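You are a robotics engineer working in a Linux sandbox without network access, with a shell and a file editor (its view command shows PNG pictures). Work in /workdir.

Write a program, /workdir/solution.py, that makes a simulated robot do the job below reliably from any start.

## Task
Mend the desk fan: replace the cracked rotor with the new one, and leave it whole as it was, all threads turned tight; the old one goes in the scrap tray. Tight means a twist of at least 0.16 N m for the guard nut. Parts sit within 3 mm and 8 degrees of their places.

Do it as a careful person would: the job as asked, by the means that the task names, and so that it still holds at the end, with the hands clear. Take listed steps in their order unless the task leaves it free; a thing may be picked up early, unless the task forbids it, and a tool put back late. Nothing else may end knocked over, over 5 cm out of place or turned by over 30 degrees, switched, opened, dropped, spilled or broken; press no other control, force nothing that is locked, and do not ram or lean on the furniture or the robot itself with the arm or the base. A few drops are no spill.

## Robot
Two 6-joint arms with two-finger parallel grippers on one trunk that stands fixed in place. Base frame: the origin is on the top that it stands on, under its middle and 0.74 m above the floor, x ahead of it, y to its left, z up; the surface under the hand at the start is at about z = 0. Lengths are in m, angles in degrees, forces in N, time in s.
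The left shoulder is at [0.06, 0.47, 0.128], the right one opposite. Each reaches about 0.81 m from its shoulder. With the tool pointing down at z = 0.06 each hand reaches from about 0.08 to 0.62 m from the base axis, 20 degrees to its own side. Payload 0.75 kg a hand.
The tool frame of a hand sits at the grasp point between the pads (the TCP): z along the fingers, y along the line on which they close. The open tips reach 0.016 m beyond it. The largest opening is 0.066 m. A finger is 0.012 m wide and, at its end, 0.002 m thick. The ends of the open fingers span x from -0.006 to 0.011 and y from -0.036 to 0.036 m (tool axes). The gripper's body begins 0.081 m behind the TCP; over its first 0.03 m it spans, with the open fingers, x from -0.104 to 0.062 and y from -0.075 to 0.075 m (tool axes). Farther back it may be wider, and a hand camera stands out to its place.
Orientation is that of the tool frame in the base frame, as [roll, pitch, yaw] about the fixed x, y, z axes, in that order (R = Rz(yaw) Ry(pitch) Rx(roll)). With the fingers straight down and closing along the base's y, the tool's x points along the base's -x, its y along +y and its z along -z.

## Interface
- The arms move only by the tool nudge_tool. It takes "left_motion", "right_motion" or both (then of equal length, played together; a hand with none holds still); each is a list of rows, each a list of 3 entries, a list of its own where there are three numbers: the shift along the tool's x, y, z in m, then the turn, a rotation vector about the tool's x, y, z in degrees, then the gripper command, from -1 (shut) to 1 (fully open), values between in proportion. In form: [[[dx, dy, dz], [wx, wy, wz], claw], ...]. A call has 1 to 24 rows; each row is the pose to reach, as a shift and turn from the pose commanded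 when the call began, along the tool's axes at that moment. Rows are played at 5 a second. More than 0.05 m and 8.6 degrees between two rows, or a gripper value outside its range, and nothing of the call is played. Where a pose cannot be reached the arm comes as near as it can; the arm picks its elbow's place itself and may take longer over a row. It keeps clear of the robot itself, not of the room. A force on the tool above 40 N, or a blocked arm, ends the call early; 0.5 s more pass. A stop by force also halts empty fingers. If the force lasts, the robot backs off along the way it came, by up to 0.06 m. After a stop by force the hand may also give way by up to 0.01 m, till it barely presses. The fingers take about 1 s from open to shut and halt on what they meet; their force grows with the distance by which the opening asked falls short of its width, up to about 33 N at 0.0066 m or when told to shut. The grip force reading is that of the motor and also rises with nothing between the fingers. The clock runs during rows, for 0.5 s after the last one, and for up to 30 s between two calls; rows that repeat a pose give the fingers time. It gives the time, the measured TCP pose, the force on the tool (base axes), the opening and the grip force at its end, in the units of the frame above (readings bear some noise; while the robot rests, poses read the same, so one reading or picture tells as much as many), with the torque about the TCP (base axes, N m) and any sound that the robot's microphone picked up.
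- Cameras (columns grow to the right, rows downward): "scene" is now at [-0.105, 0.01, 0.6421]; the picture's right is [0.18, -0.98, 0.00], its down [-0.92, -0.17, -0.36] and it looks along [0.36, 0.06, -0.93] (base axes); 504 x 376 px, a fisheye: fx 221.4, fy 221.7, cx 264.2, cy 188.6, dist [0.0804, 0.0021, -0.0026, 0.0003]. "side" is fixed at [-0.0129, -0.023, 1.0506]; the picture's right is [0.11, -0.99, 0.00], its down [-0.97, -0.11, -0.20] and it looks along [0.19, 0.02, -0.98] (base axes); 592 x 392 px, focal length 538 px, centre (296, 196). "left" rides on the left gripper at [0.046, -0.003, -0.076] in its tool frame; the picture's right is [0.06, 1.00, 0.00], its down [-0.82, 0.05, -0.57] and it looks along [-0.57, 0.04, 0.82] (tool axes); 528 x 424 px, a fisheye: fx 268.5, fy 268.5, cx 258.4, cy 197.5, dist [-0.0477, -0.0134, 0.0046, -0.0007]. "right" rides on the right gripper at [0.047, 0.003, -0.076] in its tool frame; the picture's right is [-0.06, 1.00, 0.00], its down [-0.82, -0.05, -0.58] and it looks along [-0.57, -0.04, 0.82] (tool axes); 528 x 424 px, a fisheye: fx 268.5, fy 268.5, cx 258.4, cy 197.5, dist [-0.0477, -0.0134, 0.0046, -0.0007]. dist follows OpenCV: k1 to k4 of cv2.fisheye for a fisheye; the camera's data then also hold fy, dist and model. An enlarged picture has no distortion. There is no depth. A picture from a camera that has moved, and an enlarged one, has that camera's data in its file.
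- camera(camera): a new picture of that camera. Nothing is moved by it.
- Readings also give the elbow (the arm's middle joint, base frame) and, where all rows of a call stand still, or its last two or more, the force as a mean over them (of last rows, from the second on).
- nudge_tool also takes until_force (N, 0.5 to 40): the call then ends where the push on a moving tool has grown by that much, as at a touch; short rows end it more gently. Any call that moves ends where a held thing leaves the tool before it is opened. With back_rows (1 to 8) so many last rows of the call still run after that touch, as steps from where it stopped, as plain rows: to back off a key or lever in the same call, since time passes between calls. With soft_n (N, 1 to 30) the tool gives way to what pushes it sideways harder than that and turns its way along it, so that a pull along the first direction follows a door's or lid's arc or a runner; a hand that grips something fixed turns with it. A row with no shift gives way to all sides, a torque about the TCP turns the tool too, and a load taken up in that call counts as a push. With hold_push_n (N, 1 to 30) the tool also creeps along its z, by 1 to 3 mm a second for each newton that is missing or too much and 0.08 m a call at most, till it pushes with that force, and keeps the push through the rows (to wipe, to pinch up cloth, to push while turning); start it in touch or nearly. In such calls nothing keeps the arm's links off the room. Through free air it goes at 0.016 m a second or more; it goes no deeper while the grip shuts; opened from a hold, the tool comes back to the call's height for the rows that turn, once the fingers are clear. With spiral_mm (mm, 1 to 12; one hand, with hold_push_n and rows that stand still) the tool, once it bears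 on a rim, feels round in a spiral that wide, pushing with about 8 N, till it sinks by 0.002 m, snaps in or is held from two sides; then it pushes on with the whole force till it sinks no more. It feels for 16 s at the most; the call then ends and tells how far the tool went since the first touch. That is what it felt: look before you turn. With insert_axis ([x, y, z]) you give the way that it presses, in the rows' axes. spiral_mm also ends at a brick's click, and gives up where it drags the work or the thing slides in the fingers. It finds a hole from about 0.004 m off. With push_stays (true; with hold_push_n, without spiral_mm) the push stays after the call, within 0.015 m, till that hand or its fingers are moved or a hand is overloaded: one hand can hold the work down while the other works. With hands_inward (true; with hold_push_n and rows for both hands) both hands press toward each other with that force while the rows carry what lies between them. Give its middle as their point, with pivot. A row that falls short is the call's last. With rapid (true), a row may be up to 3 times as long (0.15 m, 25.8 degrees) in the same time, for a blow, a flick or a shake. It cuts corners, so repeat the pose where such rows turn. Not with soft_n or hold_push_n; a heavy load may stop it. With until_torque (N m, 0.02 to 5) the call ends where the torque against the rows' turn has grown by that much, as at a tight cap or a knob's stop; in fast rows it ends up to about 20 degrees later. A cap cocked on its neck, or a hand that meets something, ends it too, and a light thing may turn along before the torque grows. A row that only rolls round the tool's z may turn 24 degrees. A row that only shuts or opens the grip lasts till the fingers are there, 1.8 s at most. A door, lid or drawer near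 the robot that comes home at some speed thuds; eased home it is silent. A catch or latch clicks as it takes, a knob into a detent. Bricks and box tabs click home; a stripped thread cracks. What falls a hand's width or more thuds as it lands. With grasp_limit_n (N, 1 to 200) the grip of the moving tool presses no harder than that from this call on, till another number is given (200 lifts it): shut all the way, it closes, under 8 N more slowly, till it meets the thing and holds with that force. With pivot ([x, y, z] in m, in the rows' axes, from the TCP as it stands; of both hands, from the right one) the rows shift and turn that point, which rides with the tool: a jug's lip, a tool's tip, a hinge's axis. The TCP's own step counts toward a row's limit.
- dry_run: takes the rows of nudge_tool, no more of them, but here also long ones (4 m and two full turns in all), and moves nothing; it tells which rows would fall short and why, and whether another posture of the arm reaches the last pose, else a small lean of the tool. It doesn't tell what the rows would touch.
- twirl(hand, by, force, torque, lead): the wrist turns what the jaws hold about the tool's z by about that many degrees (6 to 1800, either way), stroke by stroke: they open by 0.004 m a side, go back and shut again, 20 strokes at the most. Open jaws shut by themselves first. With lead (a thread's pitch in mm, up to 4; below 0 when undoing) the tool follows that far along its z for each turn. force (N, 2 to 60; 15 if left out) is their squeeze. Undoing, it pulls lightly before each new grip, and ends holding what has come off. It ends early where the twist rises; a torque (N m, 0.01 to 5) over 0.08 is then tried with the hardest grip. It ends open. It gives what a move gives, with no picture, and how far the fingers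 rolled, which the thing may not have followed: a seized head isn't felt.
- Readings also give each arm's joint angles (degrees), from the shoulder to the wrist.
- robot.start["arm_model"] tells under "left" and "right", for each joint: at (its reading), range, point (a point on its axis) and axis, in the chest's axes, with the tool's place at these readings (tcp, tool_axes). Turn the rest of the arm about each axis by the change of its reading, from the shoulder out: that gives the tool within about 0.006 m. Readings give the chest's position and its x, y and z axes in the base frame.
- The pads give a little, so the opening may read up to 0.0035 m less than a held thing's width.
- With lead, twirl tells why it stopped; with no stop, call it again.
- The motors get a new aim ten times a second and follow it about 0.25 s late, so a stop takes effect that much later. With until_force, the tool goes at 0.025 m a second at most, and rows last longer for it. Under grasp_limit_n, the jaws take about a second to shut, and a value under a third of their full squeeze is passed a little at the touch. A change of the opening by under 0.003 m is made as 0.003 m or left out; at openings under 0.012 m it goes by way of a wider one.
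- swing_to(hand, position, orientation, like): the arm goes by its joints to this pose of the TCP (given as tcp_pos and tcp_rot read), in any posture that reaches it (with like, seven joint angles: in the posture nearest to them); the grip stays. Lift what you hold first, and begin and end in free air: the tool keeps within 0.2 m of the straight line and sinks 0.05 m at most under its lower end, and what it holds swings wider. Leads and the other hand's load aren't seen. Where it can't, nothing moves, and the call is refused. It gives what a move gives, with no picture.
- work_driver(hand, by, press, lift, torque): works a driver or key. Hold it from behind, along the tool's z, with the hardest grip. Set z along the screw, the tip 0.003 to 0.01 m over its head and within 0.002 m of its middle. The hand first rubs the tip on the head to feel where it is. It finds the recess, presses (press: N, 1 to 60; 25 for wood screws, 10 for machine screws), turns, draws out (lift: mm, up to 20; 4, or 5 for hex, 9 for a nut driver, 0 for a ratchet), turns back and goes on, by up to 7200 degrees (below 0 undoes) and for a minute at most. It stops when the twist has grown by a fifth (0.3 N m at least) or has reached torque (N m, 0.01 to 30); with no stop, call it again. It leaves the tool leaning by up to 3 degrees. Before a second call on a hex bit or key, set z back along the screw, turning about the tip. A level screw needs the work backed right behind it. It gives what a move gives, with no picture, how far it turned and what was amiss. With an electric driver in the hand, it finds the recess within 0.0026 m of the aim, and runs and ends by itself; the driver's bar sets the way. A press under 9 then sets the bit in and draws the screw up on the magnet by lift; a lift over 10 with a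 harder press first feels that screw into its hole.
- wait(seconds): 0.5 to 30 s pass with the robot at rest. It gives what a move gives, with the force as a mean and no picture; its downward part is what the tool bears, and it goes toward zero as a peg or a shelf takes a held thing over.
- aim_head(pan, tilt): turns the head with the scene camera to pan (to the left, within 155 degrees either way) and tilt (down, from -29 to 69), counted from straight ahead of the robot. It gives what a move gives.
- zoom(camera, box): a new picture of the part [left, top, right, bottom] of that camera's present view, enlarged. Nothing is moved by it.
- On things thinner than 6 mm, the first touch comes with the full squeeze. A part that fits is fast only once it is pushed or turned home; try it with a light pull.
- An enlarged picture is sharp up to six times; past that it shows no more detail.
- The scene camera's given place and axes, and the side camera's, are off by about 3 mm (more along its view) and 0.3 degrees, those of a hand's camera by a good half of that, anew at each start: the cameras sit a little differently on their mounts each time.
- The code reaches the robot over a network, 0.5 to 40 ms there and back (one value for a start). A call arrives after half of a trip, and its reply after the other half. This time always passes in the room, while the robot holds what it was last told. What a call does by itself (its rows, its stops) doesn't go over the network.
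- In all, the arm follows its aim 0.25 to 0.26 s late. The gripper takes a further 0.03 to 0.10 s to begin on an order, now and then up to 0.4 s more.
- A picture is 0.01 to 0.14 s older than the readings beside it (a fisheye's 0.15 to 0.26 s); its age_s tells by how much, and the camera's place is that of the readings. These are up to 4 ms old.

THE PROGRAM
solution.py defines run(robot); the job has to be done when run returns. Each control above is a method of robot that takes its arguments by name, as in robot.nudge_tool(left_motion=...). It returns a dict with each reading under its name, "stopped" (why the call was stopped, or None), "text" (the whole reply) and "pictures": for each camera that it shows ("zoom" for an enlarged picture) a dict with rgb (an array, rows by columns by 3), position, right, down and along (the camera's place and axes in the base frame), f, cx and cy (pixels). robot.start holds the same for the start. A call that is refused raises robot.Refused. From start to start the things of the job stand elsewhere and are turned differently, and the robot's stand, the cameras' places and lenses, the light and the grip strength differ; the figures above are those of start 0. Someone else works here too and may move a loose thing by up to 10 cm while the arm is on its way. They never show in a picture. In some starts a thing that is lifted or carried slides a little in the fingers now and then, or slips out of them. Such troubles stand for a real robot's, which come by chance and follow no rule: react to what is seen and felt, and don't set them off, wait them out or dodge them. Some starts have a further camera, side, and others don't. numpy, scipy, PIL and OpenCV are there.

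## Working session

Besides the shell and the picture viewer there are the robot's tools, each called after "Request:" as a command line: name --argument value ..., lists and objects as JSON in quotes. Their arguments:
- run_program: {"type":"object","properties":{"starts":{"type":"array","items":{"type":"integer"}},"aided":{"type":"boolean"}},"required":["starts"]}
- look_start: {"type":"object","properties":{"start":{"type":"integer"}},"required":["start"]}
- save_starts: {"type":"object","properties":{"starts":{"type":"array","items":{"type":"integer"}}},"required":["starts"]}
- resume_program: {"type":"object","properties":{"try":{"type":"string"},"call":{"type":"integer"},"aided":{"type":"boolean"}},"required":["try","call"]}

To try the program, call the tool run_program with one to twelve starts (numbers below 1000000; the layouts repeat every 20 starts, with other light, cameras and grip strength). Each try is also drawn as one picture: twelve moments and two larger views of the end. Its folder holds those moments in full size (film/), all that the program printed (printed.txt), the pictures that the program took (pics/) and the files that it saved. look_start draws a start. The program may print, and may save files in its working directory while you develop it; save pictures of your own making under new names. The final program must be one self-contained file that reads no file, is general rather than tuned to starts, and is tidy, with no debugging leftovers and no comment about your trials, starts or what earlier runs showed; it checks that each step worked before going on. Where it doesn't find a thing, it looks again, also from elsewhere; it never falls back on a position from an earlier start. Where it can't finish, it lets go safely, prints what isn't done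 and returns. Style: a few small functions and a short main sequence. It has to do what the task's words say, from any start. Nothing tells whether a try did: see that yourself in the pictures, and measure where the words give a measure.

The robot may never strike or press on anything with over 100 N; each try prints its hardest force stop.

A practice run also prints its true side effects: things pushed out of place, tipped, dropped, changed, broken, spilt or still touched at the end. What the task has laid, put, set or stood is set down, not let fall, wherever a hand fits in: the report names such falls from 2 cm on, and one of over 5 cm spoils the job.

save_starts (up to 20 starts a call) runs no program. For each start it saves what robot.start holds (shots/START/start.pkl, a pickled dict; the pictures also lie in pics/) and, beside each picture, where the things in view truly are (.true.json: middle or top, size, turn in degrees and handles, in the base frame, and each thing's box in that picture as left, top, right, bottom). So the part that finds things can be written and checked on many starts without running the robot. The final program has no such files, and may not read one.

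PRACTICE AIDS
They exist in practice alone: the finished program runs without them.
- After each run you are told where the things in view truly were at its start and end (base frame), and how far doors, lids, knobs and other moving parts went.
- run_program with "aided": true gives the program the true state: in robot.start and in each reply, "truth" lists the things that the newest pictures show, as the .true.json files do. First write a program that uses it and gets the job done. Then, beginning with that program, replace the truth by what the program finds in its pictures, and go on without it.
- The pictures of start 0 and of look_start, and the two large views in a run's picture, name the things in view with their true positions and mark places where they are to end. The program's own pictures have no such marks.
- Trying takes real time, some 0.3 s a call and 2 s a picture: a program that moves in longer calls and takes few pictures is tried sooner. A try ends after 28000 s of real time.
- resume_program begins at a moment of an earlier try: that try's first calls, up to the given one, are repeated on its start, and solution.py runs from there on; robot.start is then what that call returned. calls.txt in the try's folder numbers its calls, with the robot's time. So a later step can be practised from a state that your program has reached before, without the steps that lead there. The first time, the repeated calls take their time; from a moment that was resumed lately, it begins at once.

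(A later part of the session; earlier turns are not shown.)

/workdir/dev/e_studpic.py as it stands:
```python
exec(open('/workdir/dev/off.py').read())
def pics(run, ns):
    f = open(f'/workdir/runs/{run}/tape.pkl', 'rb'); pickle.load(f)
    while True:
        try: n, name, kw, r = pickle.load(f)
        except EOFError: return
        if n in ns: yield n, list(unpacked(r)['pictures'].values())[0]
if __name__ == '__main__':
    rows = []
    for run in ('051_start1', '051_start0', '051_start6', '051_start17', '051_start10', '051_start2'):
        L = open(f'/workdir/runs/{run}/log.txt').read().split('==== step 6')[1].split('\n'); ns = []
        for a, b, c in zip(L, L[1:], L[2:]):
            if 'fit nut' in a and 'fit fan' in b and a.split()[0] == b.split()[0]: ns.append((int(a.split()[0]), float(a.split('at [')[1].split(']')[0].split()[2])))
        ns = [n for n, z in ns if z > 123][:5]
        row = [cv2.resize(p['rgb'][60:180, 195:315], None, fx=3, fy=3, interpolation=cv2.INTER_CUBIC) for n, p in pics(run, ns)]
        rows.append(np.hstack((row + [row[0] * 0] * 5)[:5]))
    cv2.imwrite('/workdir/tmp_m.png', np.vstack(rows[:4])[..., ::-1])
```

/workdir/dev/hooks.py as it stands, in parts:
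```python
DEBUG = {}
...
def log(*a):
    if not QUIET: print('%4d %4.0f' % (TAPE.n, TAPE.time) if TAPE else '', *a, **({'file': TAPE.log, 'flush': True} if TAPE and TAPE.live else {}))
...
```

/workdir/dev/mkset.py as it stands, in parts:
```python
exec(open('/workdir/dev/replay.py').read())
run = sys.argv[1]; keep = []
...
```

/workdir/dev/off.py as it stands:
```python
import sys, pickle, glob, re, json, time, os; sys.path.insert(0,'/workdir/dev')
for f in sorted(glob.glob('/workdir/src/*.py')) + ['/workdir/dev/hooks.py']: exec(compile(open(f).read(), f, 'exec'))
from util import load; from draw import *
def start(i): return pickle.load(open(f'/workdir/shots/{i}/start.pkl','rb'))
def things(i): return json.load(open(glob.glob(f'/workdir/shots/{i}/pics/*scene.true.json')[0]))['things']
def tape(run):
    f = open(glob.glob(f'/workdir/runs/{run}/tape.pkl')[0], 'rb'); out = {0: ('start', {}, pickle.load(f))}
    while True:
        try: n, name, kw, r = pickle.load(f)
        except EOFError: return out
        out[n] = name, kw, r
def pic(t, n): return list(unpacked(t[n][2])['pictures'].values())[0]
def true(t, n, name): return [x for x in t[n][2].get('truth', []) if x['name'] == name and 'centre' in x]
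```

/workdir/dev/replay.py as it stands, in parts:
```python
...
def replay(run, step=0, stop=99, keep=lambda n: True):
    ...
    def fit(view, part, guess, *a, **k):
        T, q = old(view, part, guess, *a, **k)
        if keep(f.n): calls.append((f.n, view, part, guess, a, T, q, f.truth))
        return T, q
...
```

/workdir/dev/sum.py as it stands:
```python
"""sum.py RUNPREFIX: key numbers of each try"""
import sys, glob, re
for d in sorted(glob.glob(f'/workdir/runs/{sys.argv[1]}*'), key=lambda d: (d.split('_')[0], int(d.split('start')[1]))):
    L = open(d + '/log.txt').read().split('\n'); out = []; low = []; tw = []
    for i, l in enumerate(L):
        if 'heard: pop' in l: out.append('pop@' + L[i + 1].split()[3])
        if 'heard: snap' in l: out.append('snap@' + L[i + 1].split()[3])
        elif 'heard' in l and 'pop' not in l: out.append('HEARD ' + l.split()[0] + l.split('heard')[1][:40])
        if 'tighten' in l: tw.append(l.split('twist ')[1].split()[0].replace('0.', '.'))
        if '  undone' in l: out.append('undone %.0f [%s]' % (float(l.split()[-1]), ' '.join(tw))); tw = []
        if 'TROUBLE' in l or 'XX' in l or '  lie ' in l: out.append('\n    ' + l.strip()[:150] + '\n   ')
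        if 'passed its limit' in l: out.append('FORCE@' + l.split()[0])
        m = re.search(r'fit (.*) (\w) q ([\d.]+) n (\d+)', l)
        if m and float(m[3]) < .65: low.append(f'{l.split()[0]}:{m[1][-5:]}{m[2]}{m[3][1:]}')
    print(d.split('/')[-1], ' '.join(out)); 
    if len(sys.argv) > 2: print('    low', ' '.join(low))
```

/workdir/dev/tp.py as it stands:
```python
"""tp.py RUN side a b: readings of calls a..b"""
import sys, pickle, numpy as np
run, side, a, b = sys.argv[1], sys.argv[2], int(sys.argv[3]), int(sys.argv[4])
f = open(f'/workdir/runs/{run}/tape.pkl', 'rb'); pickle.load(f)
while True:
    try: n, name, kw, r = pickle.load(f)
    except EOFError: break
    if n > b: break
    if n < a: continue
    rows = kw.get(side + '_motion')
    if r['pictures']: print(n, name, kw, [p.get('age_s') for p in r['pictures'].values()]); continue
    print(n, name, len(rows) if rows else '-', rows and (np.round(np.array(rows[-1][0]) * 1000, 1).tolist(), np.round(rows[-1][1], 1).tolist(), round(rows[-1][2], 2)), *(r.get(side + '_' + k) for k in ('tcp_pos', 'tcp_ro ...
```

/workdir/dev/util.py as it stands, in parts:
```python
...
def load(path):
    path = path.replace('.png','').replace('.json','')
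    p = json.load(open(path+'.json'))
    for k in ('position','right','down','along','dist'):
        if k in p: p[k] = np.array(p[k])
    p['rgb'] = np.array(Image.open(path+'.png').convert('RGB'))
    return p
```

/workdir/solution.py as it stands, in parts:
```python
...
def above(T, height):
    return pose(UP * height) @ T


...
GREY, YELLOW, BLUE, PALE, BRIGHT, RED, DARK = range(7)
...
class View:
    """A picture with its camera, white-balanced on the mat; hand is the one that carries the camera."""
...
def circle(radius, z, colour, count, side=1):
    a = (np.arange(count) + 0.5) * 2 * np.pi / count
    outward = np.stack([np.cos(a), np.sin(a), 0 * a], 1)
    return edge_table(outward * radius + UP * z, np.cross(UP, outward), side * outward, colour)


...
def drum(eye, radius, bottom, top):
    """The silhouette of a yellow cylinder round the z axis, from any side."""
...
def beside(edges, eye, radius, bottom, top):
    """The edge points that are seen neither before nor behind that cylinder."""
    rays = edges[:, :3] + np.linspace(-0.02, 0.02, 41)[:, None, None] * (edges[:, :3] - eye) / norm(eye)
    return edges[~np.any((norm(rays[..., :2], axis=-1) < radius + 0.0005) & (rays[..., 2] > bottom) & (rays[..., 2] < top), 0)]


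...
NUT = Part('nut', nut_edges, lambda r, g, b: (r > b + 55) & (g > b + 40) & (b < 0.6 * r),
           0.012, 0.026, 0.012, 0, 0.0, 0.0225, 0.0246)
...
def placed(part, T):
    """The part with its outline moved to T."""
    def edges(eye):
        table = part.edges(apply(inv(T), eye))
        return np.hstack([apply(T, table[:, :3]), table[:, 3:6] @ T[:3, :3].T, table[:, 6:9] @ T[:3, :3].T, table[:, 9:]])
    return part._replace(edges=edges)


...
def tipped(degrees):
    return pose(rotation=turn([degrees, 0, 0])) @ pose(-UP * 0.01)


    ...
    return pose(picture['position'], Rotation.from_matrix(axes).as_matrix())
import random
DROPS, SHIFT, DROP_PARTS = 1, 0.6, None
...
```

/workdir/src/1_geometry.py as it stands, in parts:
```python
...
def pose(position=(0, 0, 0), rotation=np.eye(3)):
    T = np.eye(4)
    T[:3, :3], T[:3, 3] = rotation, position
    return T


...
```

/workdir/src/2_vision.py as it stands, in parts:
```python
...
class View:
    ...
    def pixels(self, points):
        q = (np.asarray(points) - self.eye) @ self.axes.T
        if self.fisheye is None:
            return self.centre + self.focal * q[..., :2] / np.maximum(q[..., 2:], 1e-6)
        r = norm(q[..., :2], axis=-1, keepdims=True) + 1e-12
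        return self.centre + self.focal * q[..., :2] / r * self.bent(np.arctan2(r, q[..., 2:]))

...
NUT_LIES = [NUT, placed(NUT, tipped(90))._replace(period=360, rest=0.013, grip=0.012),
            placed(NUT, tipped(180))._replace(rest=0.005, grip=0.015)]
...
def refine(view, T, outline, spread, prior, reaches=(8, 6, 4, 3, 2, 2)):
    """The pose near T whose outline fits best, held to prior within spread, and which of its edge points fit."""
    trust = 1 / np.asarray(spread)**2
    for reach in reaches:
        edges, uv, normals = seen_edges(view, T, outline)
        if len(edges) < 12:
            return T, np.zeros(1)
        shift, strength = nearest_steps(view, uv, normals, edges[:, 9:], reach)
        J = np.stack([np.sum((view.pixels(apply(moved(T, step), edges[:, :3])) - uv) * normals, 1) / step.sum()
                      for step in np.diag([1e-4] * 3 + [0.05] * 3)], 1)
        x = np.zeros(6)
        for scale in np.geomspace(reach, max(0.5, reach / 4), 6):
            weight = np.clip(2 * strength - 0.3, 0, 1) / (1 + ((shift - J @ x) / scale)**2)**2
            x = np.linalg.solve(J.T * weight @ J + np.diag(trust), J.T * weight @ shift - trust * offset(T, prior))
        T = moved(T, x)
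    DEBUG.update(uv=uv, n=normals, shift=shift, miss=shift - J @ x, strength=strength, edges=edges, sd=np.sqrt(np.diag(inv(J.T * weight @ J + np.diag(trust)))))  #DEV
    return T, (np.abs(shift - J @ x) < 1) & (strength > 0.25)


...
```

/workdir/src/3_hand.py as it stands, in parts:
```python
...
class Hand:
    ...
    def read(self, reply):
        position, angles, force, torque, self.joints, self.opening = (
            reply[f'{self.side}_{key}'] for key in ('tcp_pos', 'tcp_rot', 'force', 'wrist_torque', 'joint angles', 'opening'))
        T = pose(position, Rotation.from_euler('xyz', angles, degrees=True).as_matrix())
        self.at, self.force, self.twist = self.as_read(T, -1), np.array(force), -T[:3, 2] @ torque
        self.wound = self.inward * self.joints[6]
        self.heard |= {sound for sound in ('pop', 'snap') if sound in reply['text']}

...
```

```bash
cd /workdir; python3 dev/sum.py 056 | grep -v '^ *$' | cut -c1-190
```

```text
056_start60 
    99  158 XX shifted nut [27.0 -185.0 0.0] [-8.8 -222.1 0.0]
    219  340 XX shifted nut [9.0 187.0 0.0] [-90.5 183.9 0.0]
    265  408 XX drop guard [179.7 -26.8 156.5]
    272  422 XX lies [('guard', [0.182, -0.023, 0.104], 0), ('d nut', [-0.075, 0.185, 0.008], 0), ('d nut', [-0.003, -0.221, 0.008], 0)]
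    272  422 TROUBLE taking the guard off dropped for practice
    294  452 XX shifted guard [318.0 -239.0 0.0] [350.5 -306.2 0.0]
    pop@26 snap@3 
    507  756   lie 0 lean 0 left 0
    undone 6 [.24 .37] 
    631  967   lie 0 lean 0 left 0
    undone 5 [.07 .28]
056_start61 
    97  154 XX shifted nut [120.0 -149.0 0.0] [152.5 -208.4 0.0]
    98  158 XX drop nut [188.0 -139.3 178.0]
    HEARD 99: thud'] 
    105  170 XX lies [('d nut', [0.344, 0.073, 0.106], 0), ('d nut', [0.11, -0.267, 0.008], 0)]
    105  170 TROUBLE taking the right nut off dropped for practice
    255  378 XX shifted guard [60.0 181.0 0.0] [121.3 141.4 0.0]
    pop@20 snap@9 
    479  680   lie 0 lean 0 left 0
    undone -1 [.27] 
    597  883   lie 0 lean 0 left 0
    undone 4 [.09 .35]
056_start62 
    97  153 XX shifted nut [303.0 -308.0 0.0] [261.0 -379.4 0.0]
    262  390 XX shifted guard [75.0 -176.0 0.0] [144.0 -243.4 0.0]
    pop@20 
    376  555 TROUBLE fitting the new rotor the new rotor is not where it was
    snap@6 
    504  731   lie 0 lean 0 left 0
    516  751 XX drop nut [327.4 -320.3 185.8]
    HEARD 517: thud'] 
    522  759 XX lies [('d nut', [0.146, 0.085, 0.008], 0), ('d nut', [0.261, -0.159, 0.008], 0)]
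    522  759 TROUBLE doing up the right nut dropped for practice
    534  768   lie 0 lean 0 left 0
    undone 10 [.26 .26 .36] 
    657  978 TROUBLE doing up the left nut the nut lies out of reach
    669  989 TROUBLE doing up the left nut the nut lies out of reach
    681 1000 TROUBLE doing up the left nut the nut lies out of reach
    693 1011 TROUBLE doing up the left nut the nut lies out of reach
    705 1022 TROUBLE doing up the left nut the nut lies out of reach
056_start65 
    127  204 XX shifted nut [330.0 -365.0 0.0] [300.2 -446.5 0.0]
    248  389 XX shifted nut [171.0 76.0 0.0] [176.1 12.7 0.0]
    299  458 XX shifted guard [141.0 -128.0 0.0] [165.7 -199.4 0.0]
    pop@20 
    427  646 XX drop new rotor [357.3 -229.3 132.2]
    HEARD 428: thud'] 
    433  655 XX lies [('rotor', [0.385, -0.19, 0.014], 0)]
    433  655 TROUBLE fitting the new rotor dropped for practice
    snap@6 
    571  851   lie 0 lean 0 left 0
    578  863 TROUBLE doing up the right nut the nut is not where it was
    595  878   lie 0 lean 0 left 0
    undone 9 [.21 .37] 
    713 1075   lie 0 lean 0 left 0
    undone 5 [.24 .31]
056_start66 
    102  166 XX shifted nut [444.0 -323.0 0.0] [476.1 -261.2 0.0]
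    104  174 XX drop nut [420.1 -200.2 320.0]
    HEARD 105: thud, thud'] 
    110  184 XX lies [('d nut', [0.344, 0.006, 0.106], 0), ('d nut', [0.675, -0.125, 0.008], 180)]
    110  184 TROUBLE taking the right nut off dropped for practice
    276  429 XX shifted nut [60.0 181.0 0.0] [-24.1 186.9 0.0]
    323  497 XX shifted guard [93.0 -170.0 0.0] [23.4 -226.7 0.0]
    pop@14 snap@6 
    549  810   lie 0 lean 33 left 0
    556  823 TROUBLE doing up the right nut out of reach
    577  845   lie 0 lean 33 left 0
    584  858 TROUBLE doing up the right nut out of reach
    601  876   lie 0 lean 33 left 0
    608  889 TROUBLE doing up the right nut out of reach
    629  910   lie 0 lean 33 left 0
    636  924 TROUBLE doing up the right nut out of reach
    658  946   lie 0 lean 33 left 0
    665  959 TROUBLE doing up the right nut out of reach
056_start67 
    102  164 XX shifted nut [348.0 -509.0 0.0] [435.6 -460.8 0.0]
    226  352 XX drop nut [258.3 80.3 172.8]
    HEARD 227: thud'] 
    233  365 XX lies []
    233  365 TROUBLE taking the left nut off dropped for practice
    pop@20 snap@9 
    494  725   lie 0 lean 0 left 0
    undone 7 [.02 .29] 
    614  922   lie 0 lean 33 left 0
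    657  986   lie 0 lean 0 left 0
    799 1242 TROUBLE doing up the left nut the nut has missed its thread
    841 1299   lie 0 lean 0 left 0
    undone -110 [.07 .05 .21 .34]
056_start70 
    265  398 XX shifted guard [66.0 181.0 0.0] [45.2 245.0 0.0]
    pop@23 
    393  580 XX drop new rotor [293.2 -140.8 184.3]
    HEARD 394: thud'] 
    399  589 XX lies [('rotor', [0.293, -0.145, 0.014], 0)]
    399  589 TROUBLE fitting the new rotor dropped for practice
    snap@9 
    527  762   lie 0 lean 0 left 0
    undone 3 [.07 .32] 
    650  960   lie 0 lean 0 left 0
    undone -0 [.08 .42]
056_start77 
    94  147 XX shifted nut [339.0 -362.0 0.0] [324.3 -289.4 0.0]
    215  325 XX shifted nut [369.0 271.0 0.0] [397.1 339.5 0.0]
    263  386 XX shifted guard [66.0 -179.0 0.0] [26.7 -225.0 0.0]
    FORCE@317 
    317  467 TROUBLE scrapping the cracked rotor stopped in row 2 (left hand): the force on the tool passed its limit at 40 N (the readings are from after
    FORCE@317 pop@20 
    432  640 XX drop new rotor [319.5 -91.9 183.7]
    438  649 XX lies [('rotor', [0.318, -0.06, 0.084], 24)]
    438  649 TROUBLE fitting the new rotor dropped for practice
    493  707 TROUBLE fitting the new rotor the new rotor is not to be seen
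    546  765 TROUBLE fitting the new rotor the new rotor is not to be seen
    600  818 TROUBLE fitting the new rotor the new rotor is not to be seen
    655  872 TROUBLE fitting the new rotor the new rotor is not to be seen
```

```bash
cd /workdir; awk '$1>=668 && $1<=815' runs/056_start67/log.txt | grep -v "fit nut l\|settle" | cut -c1-170 | sed 's/sd \[[^]]*\]//' | head -40; echo; awk '$1>=852 && $1<=900' runs/056_start67/log.txt | grep  "misfit\|gap\|sink\|stroke\|true" | cut -c1-200 | head; echo; awk '$1>=310 && $1<=317' runs/056_start77/log.txt | cut -c1-170 | sed 's/sd \[[^]]*\]//'
```

```text
 670 1010   fit fan l q 0.88 n 213 d [3.5 4.5 -3.0 -0.6 0.3 -1.4]  at [314.4 71.2 96.0] y-92 t0.7 TRUE [312.0 -21.0 53.0] y-90.0 t0
 670 1010   tilt left [1.0 0.5 0.0]
 673 1016   fit fan l q 0.87 n 142 d [-0.2 0.0 0.8 0.4 0.1 -0.1]  at [314.6 72.2 96.9] y-92 t0.4 TRUE [312.0 -21.0 53.0] y-90.0 t0
 675 1018   fit fan l q 0.79 n 89 d [-0.5 -0.3 0.5 0.3 -0.1 -0.1]  at [314.1 71.9 97.4] y-92 t0.7 TRUE [312.0 -21.0 53.0] y-90.0 t0
 680 1025   fit fan l q 0.91 n 87 d [0.4 -0.4 -0.2 0.0 -0.0 0.1]  at [314.6 71.6 97.2] y-92 t0.7 TRUE [312.0 -21.0 53.0] y-90.0 t0
 682 1028     sink [2.2] [314.0 72.7 125.8] [-1.   2.6  4.4]
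 683 1029     sink [4.2] [313.6 72.7 121.6] [-4.   6.6  1.3]
 684 1030     sink [0.1] [313.6 72.6 121.5] [-2.6  4.7  5. ]
 685 1030   gap -3.3
 686 1030   fit fan l q 0.52 n 85 d [-0.4 1.3 0.1 -0.1 0.1 -1.0]  at [314.2 72.9 93.4] y-93 t0.6 TRUE [312.0 -21.0 53.0] y-90.0 t0
 686 1030   misfit [-0.5 -1.0 0.6] [-2.6  4.7  5. ]
 687 1030     true [('k fan', [0.312, -0.021, 0.053], -90.0, 0), ('d nut', [0.311, 0.07, 0.112], 4.0, 179)]
 699 1060   stroke 280 j7 139.7 twist 0.05 [313.6 71.4 116.7] 0.0241 [ 3.8 -5.6  8.8]
 708 1077   stroke 280 j7 139.6 twist 0.05 [313.1 72.1 117.4] 0.0248 [ 2.3 -1.9  7.5]
 717 1094   stroke 280 j7 139.5 twist 0.08 [311.2 71.8 115.8] 0.0248 [-2.5  2.8  4.8]
 731 1120   stroke 280 j7 139.8 twist 0.05 [312.0 72.6 115.2] 0.0241 [-0.2  1.7  5.5]
 742 1142   stroke 280 j7 139.2 twist 0.09 [309.1 73.2 114.5] 0.0248 [-3.   2.7  3.7]
 751 1158   stroke 280 j7 139.7 twist 0.01 [310.8 74.0 115.1] 0.0248 [-3.9  5.5  1.8]
 759 1172   stroke 280 j7 139.6 twist 0.01 [310.2 74.1 120.7] 0.0241 [  7.9 -12.9   0.6]
 769 1192   stroke 280 j7 139.1 twist 0.07 [307.7 74.7 114.7] 0.0245 [ 2.8 -5.3  9.7]
 778 1208   stroke 280 j7 139.7 twist 0.04 [308.4 75.3 114.3] 0.0248 [-0.9 -0.4  6.6]
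 786 1222   stroke 280 j7 139.5 twist 0.02 [307.7 75.6 119.4] 0.0248 [ 4.5 -9.5  0. ]
 795 1239   stroke 280 j7 139.6 twist 0.07 [307.7 75.8 115.7] 0.0241 [ 1.8 -5.5 10.3]
 798 1242   fit fan l q 0.89 n 83 d [0.7 0.7 2.0 -0.6 -0.1 6.2]  at [308.4 76.5 95.4] y-87 t0.1 TRUE [314.0 -16.0 53.0] y-85.0 t0
 798 1242   fit fan l q 0.65 n 77 d [5.8 -4.4 -2.2 -3.0 -2.0 6.4]  at [314.3 72.5 119.4] y-86 t8.6 TRUE [314.0 -16.0 53.0] y-85.0 t0
 798 1242   behind standing 0.89 hanging 0.65
 799 1242     true [('k fan', [0.314, -0.016, 0.053], -85.0, 0), ('d nut', [0.306, 0.074, 0.135], -152.0, 176)]
 799 1242 TROUBLE doing up the left nut the nut has missed its thread
 810 1259   free ahead 0.423
 810 1259   spot [123.0 -152.0 0.0] margin 0.012
 810 1259   spot [141.0 130.0 0.0] margin 0.012
 815 1269     sink [4.8] [141.1 130.4 44.7] [ 0.8 -5.1  5.9]

 868 1344     sink [3.8] [307.6 78.1 128.4] [0.5 0.5 4.9]
 869 1345     sink [4.8] [307.7 77.8 123.6] [-0.6  1.3  6.2]
 870 1346     sink [0.3] [307.8 77.5 123.3] [-5.1  7.6  4.4]
 871 1346   gap -3.5
 872 1346   misfit [0.5 -1.7 0.6] [-5.1  7.6  4.4]
 873 1346     true [('k fan', [0.314, -0.016, 0.053], -85.0, 0), ('d nut', [0.306, 0.074, 0.111], 111.0, 179)]
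 876 1350     sink [4.1] [308.5 78.8 125.0] [-3.2  5.5 -0.1]
 877 1350     sink [1.3] [308.8 78.9 123.7] [-0.8  0.9  6.5]
 878 1352     sink [-0.1] [308.8 78.9 123.8] [-8.  12.7  4. ]
 879 1352   gap -1.1

 310  457   fit fan l q 0.78 n 230 d [-0.6 -3.6 -5.4 0.1 -0.7 -1.3]  at [323.1 -52.4 93.6] y-87 t0.7 TRUE [324.0 -49.0 53.0] y-84.0 t0
 310  457   tilt left [1.7 -0.8 0.0]
 311  461   settle 1 [-1.9 -0.1 0.3 -0.1 0.2 0.2] bias [0.0 -1.6 2.6 -0.3 -0.1 0.1]
 312  461   fit fan l q 0.80 n 205 d [0.4 0.4 1.9 -0.1 -0.1 -0.1]  at [322.7 -52.1 95.5] y-87 t0.2 TRUE [324.0 -49.0 53.0] y-84.0 t0
 313  461   fit cracked rotor l q 0.77 n 86 d [0.0 -0.3 0.3 0.1 -0.1 -10.2]  at [322.8 -52.4 61.8] y-97 t0.3 TRUE [323.0 -51.0 78.0] y-84.0 t0
 314  464   settle 1 [-0.7 -0.2 1.6 -0.2 -0.2 -0.3] bias [-0.5 -1.7 3.7 -0.4 -0.2 -0.1]
 316  466   pull 8 [0.1 -0.3 0.2 -0.0 -0.2 -0.4] [-18.2  24.2 -13.8] | [0.4 -1.7 -3.2 -0.9 0.9 -0.6] [ 2.2 -2.4 22.7]
 317  467   !! nudge_tool ['stopped in row 2 (left hand): the force on the tool passed its limit at 40 N (the readings are from after the stop); the commanded pose is now
 317  467 TROUBLE scrapping the cracked rotor stopped in row 2 (left hand): the force on the tool passed its limit at 40 N (the readings are from after the stop); the com
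```

```bash
cd /workdir; python3 dev/tp.py 056_start77 left 314 318 | cut -c1-220; grep "  pull " runs/056_start77/log.txt | cut -c1-150; echo; for r in 056_start67:614 056_start67:657 056_start67:841 056_start66:549; do awk -v n=${r#*:} '$1>=n && $1<=n+14' runs/${r%:*}/log.txt | grep "fit nut" | cut -c1-200 | sed 's/sd \[[^]]*\]//' | head -7; echo; done; tail -8 runs/056_start67/log.txt | grep "true\|undone" | cut -c1-200; grep "    true" runs/056_start67/log.txt | tail -3 | cut -c1-200
```

```text
314 nudge_tool 8 ([12.2, -1.9, 25.0], [-0.0, -0.1, 0.0], 0.59) [0.3233, -0.047, 0.0928] [178.0, 24.9, 90.7] [-5.6, 11.1, 2.2] [-0.31, -0.06, 0.02] 0.0521 0.0 j7 -35.1 
315 nudge_tool 2 ([0.0, -0.0, -0.0], [0.0, 0.0, -0.0], -1.0) [0.3227, -0.0478, 0.0935] [177.9, 25.1, 90.6] [6.1, -6.2, 12.2] [0.44, 0.33, -0.08] 0.0323 32.8 j7 -35.1 
316 nudge_tool 2 ([-18.4, 12.5, -22.4], [-2.5, -3.9, 0.1], -1.0) [0.3228, -0.0481, 0.0937] [177.7, 25.1, 90.1] [-18.2, 24.2, -13.8] [0.13, 0.05, -0.01] 0.0323 33.0 j7 -35.5 
317 nudge_tool 2 ([-5.9, 1.4, -6.5], [-0.4, -1.0, 0.1], -1.0) [0.3236, -0.0492, 0.0942] [177.5, 25.2, 89.6] [3.1, -5.9, 1.3] [0.11, -0.1, 0.05] 0.0323 32.9 j7 -36.0 stopped in row 2 (left hand): the force on the tool pas
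318 nudge_tool 2 ([-3.1, -0.4, -2.7], [-0.2, -0.4, 0.2], -1.0) [0.3234, -0.0491, 0.0941] [177.5, 25.1, 89.8] [-3.1, 8.8, -5.4] [-0.49, -0.08, 0.06] 0.0323 33.5 j7 -35.7 
 316  466   pull 8 [0.1 -0.3 0.2 -0.0 -0.2 -0.4] [-18.2  24.2 -13.8] | [0.4 -1.7 -3.2 -0.9 0.9 -0.6] [ 2.2 -2.4 22.7]
 362  540   pull 8 [-0.2 0.4 0.1 0.2 0.1 0.2] [ 0.4 -2.1 -8.1] | [1.2 -1.9 -2.2 -0.5 0.5 -0.5] [ 6.7  1.4 26.9]
 363  541   pull 11 [-0.5 0.9 0.3 0.4 0.0 0.2] [  0.9  -3.8 -10.1] | [1.2 -1.9 -2.2 -0.3 0.4 -0.2] [ 3.9 -0.8 29.3]
 364  542   pull 14 [-0.8 1.0 0.4 0.5 0.1 0.0] [ -0.9  -2.6 -13. ] | [1.1 -1.9 -2.2 -0.3 0.3 -0.1] [-3.1 -5.8 29.3]
 365  543   pull 17 [-1.2 1.0 0.8 0.5 0.1 -0.1] [ -7.8   9.5 -20.3] | [0.9 -2.2 -2.3 -0.3 0.3 0.0] [-3.1 -6.1 30.5]
 366  544   pull 20 [0.1 -4.4 19.4 -1.5 -0.1 -0.0] [ 1.2 -2.2 -5.9] | [0.2 -1.9 -2.5 -0.7 0.6 -0.5] [-3.8 -5.4 30.5]

 614  922   fit nut S q 0.86 n 64 d [-1.1 -0.7 1.0 0.0 0.0 -0.0]  at [211.9 24.3 1.0] y-90 t0.0 
 614  922   fit nut S q 0.54 n 78 d [-0.3 -0.5 -0.2 -0.0 0.0 1.6]  at [212.7 24.5 12.8] y-88 t0.0 
 614  922   fit nut S q 0.89 n 64 d [0.6 -0.5 2.5 -0.0 -0.0 -0.0]  at [213.6 24.5 7.5] y-90 t0.0 
 622  934   fit nut l q 0.79 n 66 d [5.3 3.3 -4.6 0.0 0.0 0.0]  at [217.3 27.6 -4.6] y-161 t0.0 
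 624  937   fit nut l q 0.62 n 64 d [-0.2 0.4 -0.1 -0.0 -0.0 -0.0]  at [217.1 28.0 -4.7] y-161 t0.0 

 657  986   fit nut S q 0.84 n 64 d [-5.5 -11.3 0.7 -0.0 -0.0 -0.0]  at [54.5 157.7 0.7] y-135 t0.0 
 657  986   fit nut S q 0.62 n 65 d [-5.3 -11.0 -1.1 -0.0 -0.0 -105.3]  at [54.7 158.0 11.9] y120 t0.0 
 657  986   fit nut S q 0.86 n 64 d [-4.6 -10.3 1.9 -0.0 0.0 -0.0]  at [55.4 158.7 6.9] y-135 t0.0 
 661  996   fit nut l q 0.91 n 64 d [6.9 6.5 -4.2 0.0 0.0 0.0]  at [61.4 164.2 -4.2] y179 t0.0 
 663  998   fit nut l q 0.81 n 64 d [-0.4 0.6 -0.4 0.0 0.0 -0.0]  at [61.0 164.7 -4.6] y179 t0.0 
 668 1005   fit nut l q 0.67 n 42 d [0.5 0.2 -0.8 -0.0 0.0 -0.0]  at [61.0 157.1 17.0] y179 t4.0 TRUE [57.0 154.0 30.0] y166.0 t176
 670 1010   fit nut l q 0.62 n 42 d [0.3 0.2 -0.4 -0.0 0.0 0.0]  at [309.5 68.8 158.6] y-91 t0.9 TRUE [308.0 67.0 172.0] y-105.0 t180

 841 1299   fit nut S q 0.80 n 64 d [-6.3 -5.0 0.9 -0.0 0.0 -0.0]  at [134.7 125.0 0.9] y-77 t0.0 TRUE [137.0 128.0 8.0] y-29.0 t180
 841 1299   fit nut S q 0.63 n 62 d [-5.8 -4.7 0.4 -0.0 0.0 13.3]  at [135.2 125.3 13.4] y-63 t0.0 TRUE [137.0 128.0 8.0] y-29.0 t180
 841 1299   fit nut S q 0.81 n 64 d [-5.1 -4.3 2.6 -0.0 0.0 -0.0]  at [135.9 125.7 7.6] y-77 t0.0 TRUE [137.0 128.0 8.0] y-29.0 t180
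 845 1309   fit nut l q 0.89 n 64 d [6.1 7.0 -5.3 0.0 0.0 0.0]  at [140.7 131.9 -5.3] y-168 t0.0 TRUE [137.0 128.0 8.0] y-29.0 t180
 849 1316   fit nut l q 0.81 n 64 d [-0.8 0.2 0.7 0.0 -0.0 -0.0]  at [139.9 132.1 -4.5] y-168 t0.0 TRUE [137.0 128.0 8.0] y-29.0 t180
 855 1324   fit nut l q 0.71 n 45 d [0.1 -0.3 -0.8 -0.0 0.0 -0.0]  at [140.8 125.0 18.0] y-168 t3.5 TRUE [138.0 122.0 31.0] y-29.0 t176

 549  810   fit nut S q 0.98 n 64 d [-1.7 -0.7 2.5 0.0 -0.0 -0.0]  at [-22.7 195.3 2.5] y-90 t0.0 TRUE [-18.0 194.0 8.0] y150.0 t0

 964 1500   undone -109.69999999999993
 970 1506     true [('k fan', [0.288, -0.014, 0.053], -99.0, 0), ('d nut', [0.302, 0.076, 0.107], -30.0, 180)]
 873 1346     true [('k fan', [0.314, -0.016, 0.053], -85.0, 0), ('d nut', [0.306, 0.074, 0.111], 111.0, 179)]
 881 1352     true [('k fan', [0.314, -0.016, 0.053], -85.0, 0), ('d nut', [0.307, 0.076, 0.113], 110.0, 179)]
 970 1506     true [('k fan', [0.288, -0.014, 0.053], -99.0, 0), ('d nut', [0.302, 0.076, 0.107], -30.0, 180)]
```

```bash
cd /workdir; cat > dev/e_flip.py <<'E'
exec(open('/workdir/dev/e_studpic.py').read().split("if __name__")[0])
def crop(p, n, k=30):
    r, g, b = cv2.split(cv2.GaussianBlur(p['rgb'].astype(np.float32), (0, 0), 6))
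    y = np.minimum(r, g) - b; c = np.array(y.shape) // 2
    y[:, :c[1] - 90] = y[:, c[1] + 90:] = -99; y[:c[0] - 110] = y[c[0] + 90:] = -99
    v, u = np.unravel_index(y.argmax(), y.shape)
    return cv2.resize(p['rgb'][v - 50:v + 50, u - 50:u + 50], (300, 300), interpolation=cv2.INTER_CUBIC)
rows = [np.hstack([crop(p, n) for n, p in pics('056_start67', ns)]) for ns in ((841, 845, 849, 855),)]
L = open('/workdir/runs/056_start67/log.txt').read().split('==== step 6')[1].split('\n')
ns = [int(l.split()[0]) for l in L if 'fit nut' in l][:4]
rows.append(np.hstack([crop(p, n) for n, p in pics('056_start67', ns)]))
cv2.imwrite('/workdir/tmp_m.png', np.vstack(rows)[..., ::-1])
E
python3 dev/e_flip.py
```

```text
Traceback (most recent call last):
  File "/workdir/dev/e_flip.py", line 12, in <module>
    cv2.imwrite('/workdir/tmp_m.png', np.vstack(rows)[..., ::-1])
                                      ~~~~~~~~~^^^^^^
ValueError: all the input array dimensions except for the concatenation axis must match exactly, but along dimension 1, the array at index 0 has size 1200 and the array at index 1 has size 600
```

View /workdir/tmp_m.png

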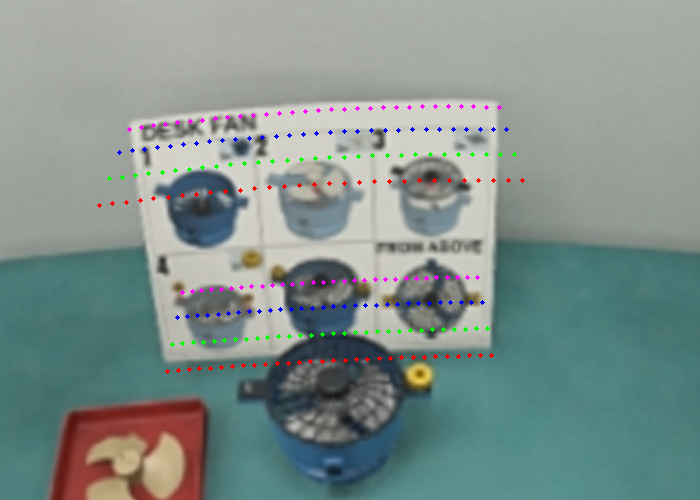

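```bash
cd /workdir; sed -i "s/^ns = .*/ns = sorted({int(l.split()[0]) for l in L if 'fit nut' in l})[:4]/" dev/e_flip.py; python3 dev/e_flip.py
```

```text
(no output)
```

View /workdir/tmp_m.png

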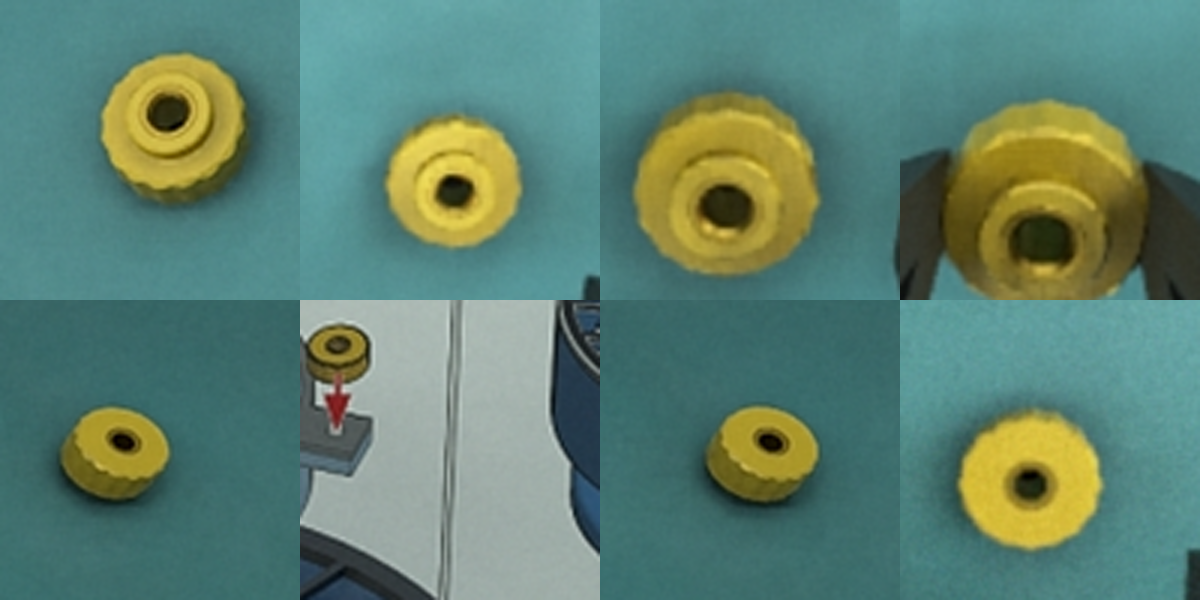

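```bash
cd /workdir; cat > dev/e_flip2.py <<'E'
exec(open('/workdir/dev/replay.py').read())
QUIET = True; log_fit = lambda *a: None
if not os.path.exists('/workdir/sets/flip.pkl'):
    src = open('/workdir/runs/056_start67/solution.py').read()
    open('/workdir/runs/056_start67/solution.py', 'w').write(src.split('import random')[0])
    out = []
    for step, stop, ns in ((6, 7, range(494, 505)), (7, 8, (614, 622, 624, 657, 661, 663, 668, 841, 845, 849, 855))):
        seen = set()
        for n, view, part, guess, a, T, q, truth in replay('056_start67', step, stop, lambda n: n in ns):
            if part.name == 'nut' and n not in seen:
                seen.add(n); view.hand = view.hand and True; out.append((n, view, T))
    open('/workdir/runs/056_start67/solution.py', 'w').write(src)
    pickle.dump([(n, vars(v), T) for n, v, T in out], open('/workdir/sets/flip.pkl', 'wb'))
V_ = []
for n, d, T in pickle.load(open('/workdir/sets/flip.pkl', 'rb')):
    v = View.__new__(View); vars(v).update(d); V_.append((n, v, T))
print([n for n, *_ in V_])
def model(r, z):
    def edges(eye):
        disc, skirt = (0.01315, 0.005, 0.015), (0.0078, 0.0, 0.005)
        bore = circle(*((0.0031, 0.0153) if eye[2] > 0 else (r, z)), YELLOW, 16 * (abs(eye[2]) > 0.4 * norm(eye)), -1)
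        return np.vstack([beside(drum(eye, *disc), eye, *skirt), beside(drum(eye, *skirt), eye, *disc), bore])
    return NUT._replace(edges=edges)
print('upright     ', ' '.join('%.2f' % fit(v, NUT, T, 0.004, 0, 0.004, 1)[1] for n, v, T in V_))
for r, z in ((.0031, 0), (.0031, .001), (.0028, 0), (.0028, .001), (.0028, .0015), (.0025, .001)):
    P = placed(model(r, z), tipped(180))
    print('%.4f %.4f' % (r, z), ' '.join('%.2f' % fit(v, P, above(T, 0.01), 0.004, 0, 0.004, 1)[1] for n, v, T in V_))
E
timeout 550 python3 dev/e_flip2.py
```

```text
[494, 497, 500, 614]
upright      1.00 0.97 0.98 0.86
0.0031 0.0000 0.77 0.84 0.80 0.89
0.0031 0.0010 0.79 0.83 0.81 0.86
0.0028 0.0000 0.77 0.78 0.80 0.83
0.0028 0.0010 0.79 0.78 0.78 0.81
0.0028 0.0015 0.79 0.78 0.80 0.80
0.0025 0.0010 0.79 0.80 0.80 0.78
```

```bash
cd /workdir; cat > dev/e_flip2.py <<'E'
exec(open('/workdir/dev/e_studpic.py').read().split("if __name__")[0])
QUIET = True; log_fit = lambda *a: None
L = open('/workdir/runs/056_start67/log.txt').read().split('\n'); at = {}
for l in L:
    if 'fit nut' in l: at.setdefault(int(l.split()[0]), np.array(l.split(' at [')[1].split(']')[0].split(), float) / 1000)
V_ = [(n, View(p, gain=None), pose(at[n])) for n, p in pics('056_start67', (494, 497, 500, 614, 622, 624, 657, 661, 663, 841, 845, 849))]
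print('             ', '  '.join(str(n) for n, *_ in V_))
def model(r, z):
    def edges(eye):
        disc, skirt = (0.01315, 0.005, 0.015), (0.0078, 0.0, 0.005)
        bore = circle(*((0.0031, 0.0153) if eye[2] > 0 else (r, z)), YELLOW, 16 * (abs(eye[2]) > 0.4 * norm(eye)), -1)
        return np.vstack([beside(drum(eye, *disc), eye, *skirt), beside(drum(eye, *skirt), eye, *disc), bore])
    return NUT._replace(edges=edges)
if __name__ == '__main__':
  print('upright      ', ' '.join('%.2f' % fit(v, NUT, T, 0.006, 0, 0.006, 1)[1] for n, v, T in V_))
  for r, z in ((.0031, 0), (.0031, -.0005), (.0034, -.0005), (.0034, 0), (.0037, -.0005), (.0031, .001), (.0028, .001)):
    P = placed(model(r, z), tipped(180))
    print('%.4f %.4f' % (r, z), ' '.join('%.2f' % fit(v, P, above(T, 0.01), 0.006, 0, 0.006, 1)[1] for n, v, T in V_))
  P = NUT_LIES[2]; ims = []
  for n, v, T in V_:
    if n in (614, 841, 845, 849):
        T2, q = fit(v, P, above(T, 0.01), 0.006, 0, 0.006, 1); refine(v, T2, P.edges, [.001] * 3 + [.1] * 3, T2, (2,))
        c = v.pixels(T2[:3, 3]).astype(int); im = cv2.resize(np.clip(v.rgb, 0, 255).astype(np.uint8)[c[1] - 40:c[1] + 40, c[0] - 40:c[0] + 40], None, fx=4, fy=4, interpolation=cv2.INTER_CUBIC)
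        for uv, nn, s, m, st in zip(*(DEBUG[k] for k in ('uv', 'n', 'shift', 'miss', 'strength'))):
            cv2.circle(im, tuple(((uv - c + 40.5) * 4).astype(int).tolist()), 2, (0, 255, 0) if abs(m) < 1 and st > .25 else (255, 0, 0) if st > .25 else (0, 0, 255), -1)
        ims.append(im)
  cv2.imwrite('/workdir/tmp_m.png', np.hstack(ims)[..., ::-1])
E
timeout 550 python3 dev/e_flip2.py
```

```text
              494  497  500  614  622  624  657  661  663  841  845  849
upright       1.00 0.98 0.98 0.86 0.76 0.61 0.83 0.91 0.81 0.80 0.91 0.80
0.0031 0.0000 0.77 0.83 0.81 0.91 0.76 0.74 0.81 0.95 0.83 0.80 0.89 0.81
0.0031 -0.0005 0.76 0.81 0.80 0.86 0.76 0.79 0.83 0.94 0.81 0.83 0.86 0.81
0.0034 -0.0005 0.76 0.83 0.77 0.84 0.82 0.80 0.84 0.95 0.83 0.84 0.84 0.80
0.0034 0.0000 0.77 0.84 0.81 0.88 0.74 0.77 0.88 1.00 0.86 0.84 0.91 0.81
0.0037 -0.0005 0.76 0.84 0.77 0.86 0.83 0.80 0.92 0.92 0.86 0.83 0.88 0.80
0.0031 0.0010 0.79 0.83 0.78 0.86 0.85 0.87 0.75 1.00 0.86 0.77 0.92 0.83
0.0028 0.0010 0.79 0.81 0.77 0.81 0.88 0.86 0.70 0.86 0.81 0.72 0.84 0.81
```

View /workdir/tmp_m.png

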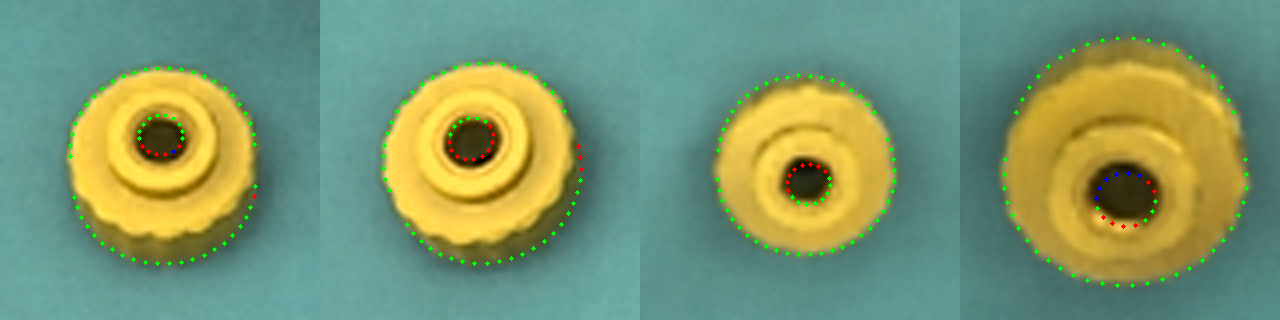

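```bash
cd /workdir; sed -i 's/for r, z in (.*/for r, z in ((.0034, .0005), (.0034, .001), (.0034, .0015), (.0036, .001), (.0036, .0015), (.0033, .002)):/' dev/e_flip2.py; timeout 550 python3 dev/e_flip2.py
```

```text
              494  497  500  614  622  624  657  661  663  841  845  849
upright       1.00 0.98 0.98 0.86 0.76 0.61 0.83 0.91 0.81 0.80 0.91 0.80
0.0034 0.0005 0.79 0.83 0.81 0.89 0.76 0.74 0.89 1.00 0.92 0.83 0.98 0.83
0.0034 0.0010 0.79 0.84 0.81 0.95 0.79 0.84 0.94 1.00 0.95 0.92 1.00 0.89
0.0034 0.0015 0.79 0.88 0.81 1.00 0.91 0.89 0.92 1.00 0.97 0.92 1.00 0.94
0.0036 0.0010 0.79 0.91 0.83 1.00 0.79 0.81 0.94 1.00 0.97 0.95 0.98 0.88
0.0036 0.0015 0.79 0.92 0.83 1.00 0.88 0.87 0.94 1.00 1.00 0.95 1.00 0.97
0.0033 0.0020 0.79 0.89 0.80 0.98 0.94 0.86 0.84 1.00 0.94 0.88 1.00 0.91
```

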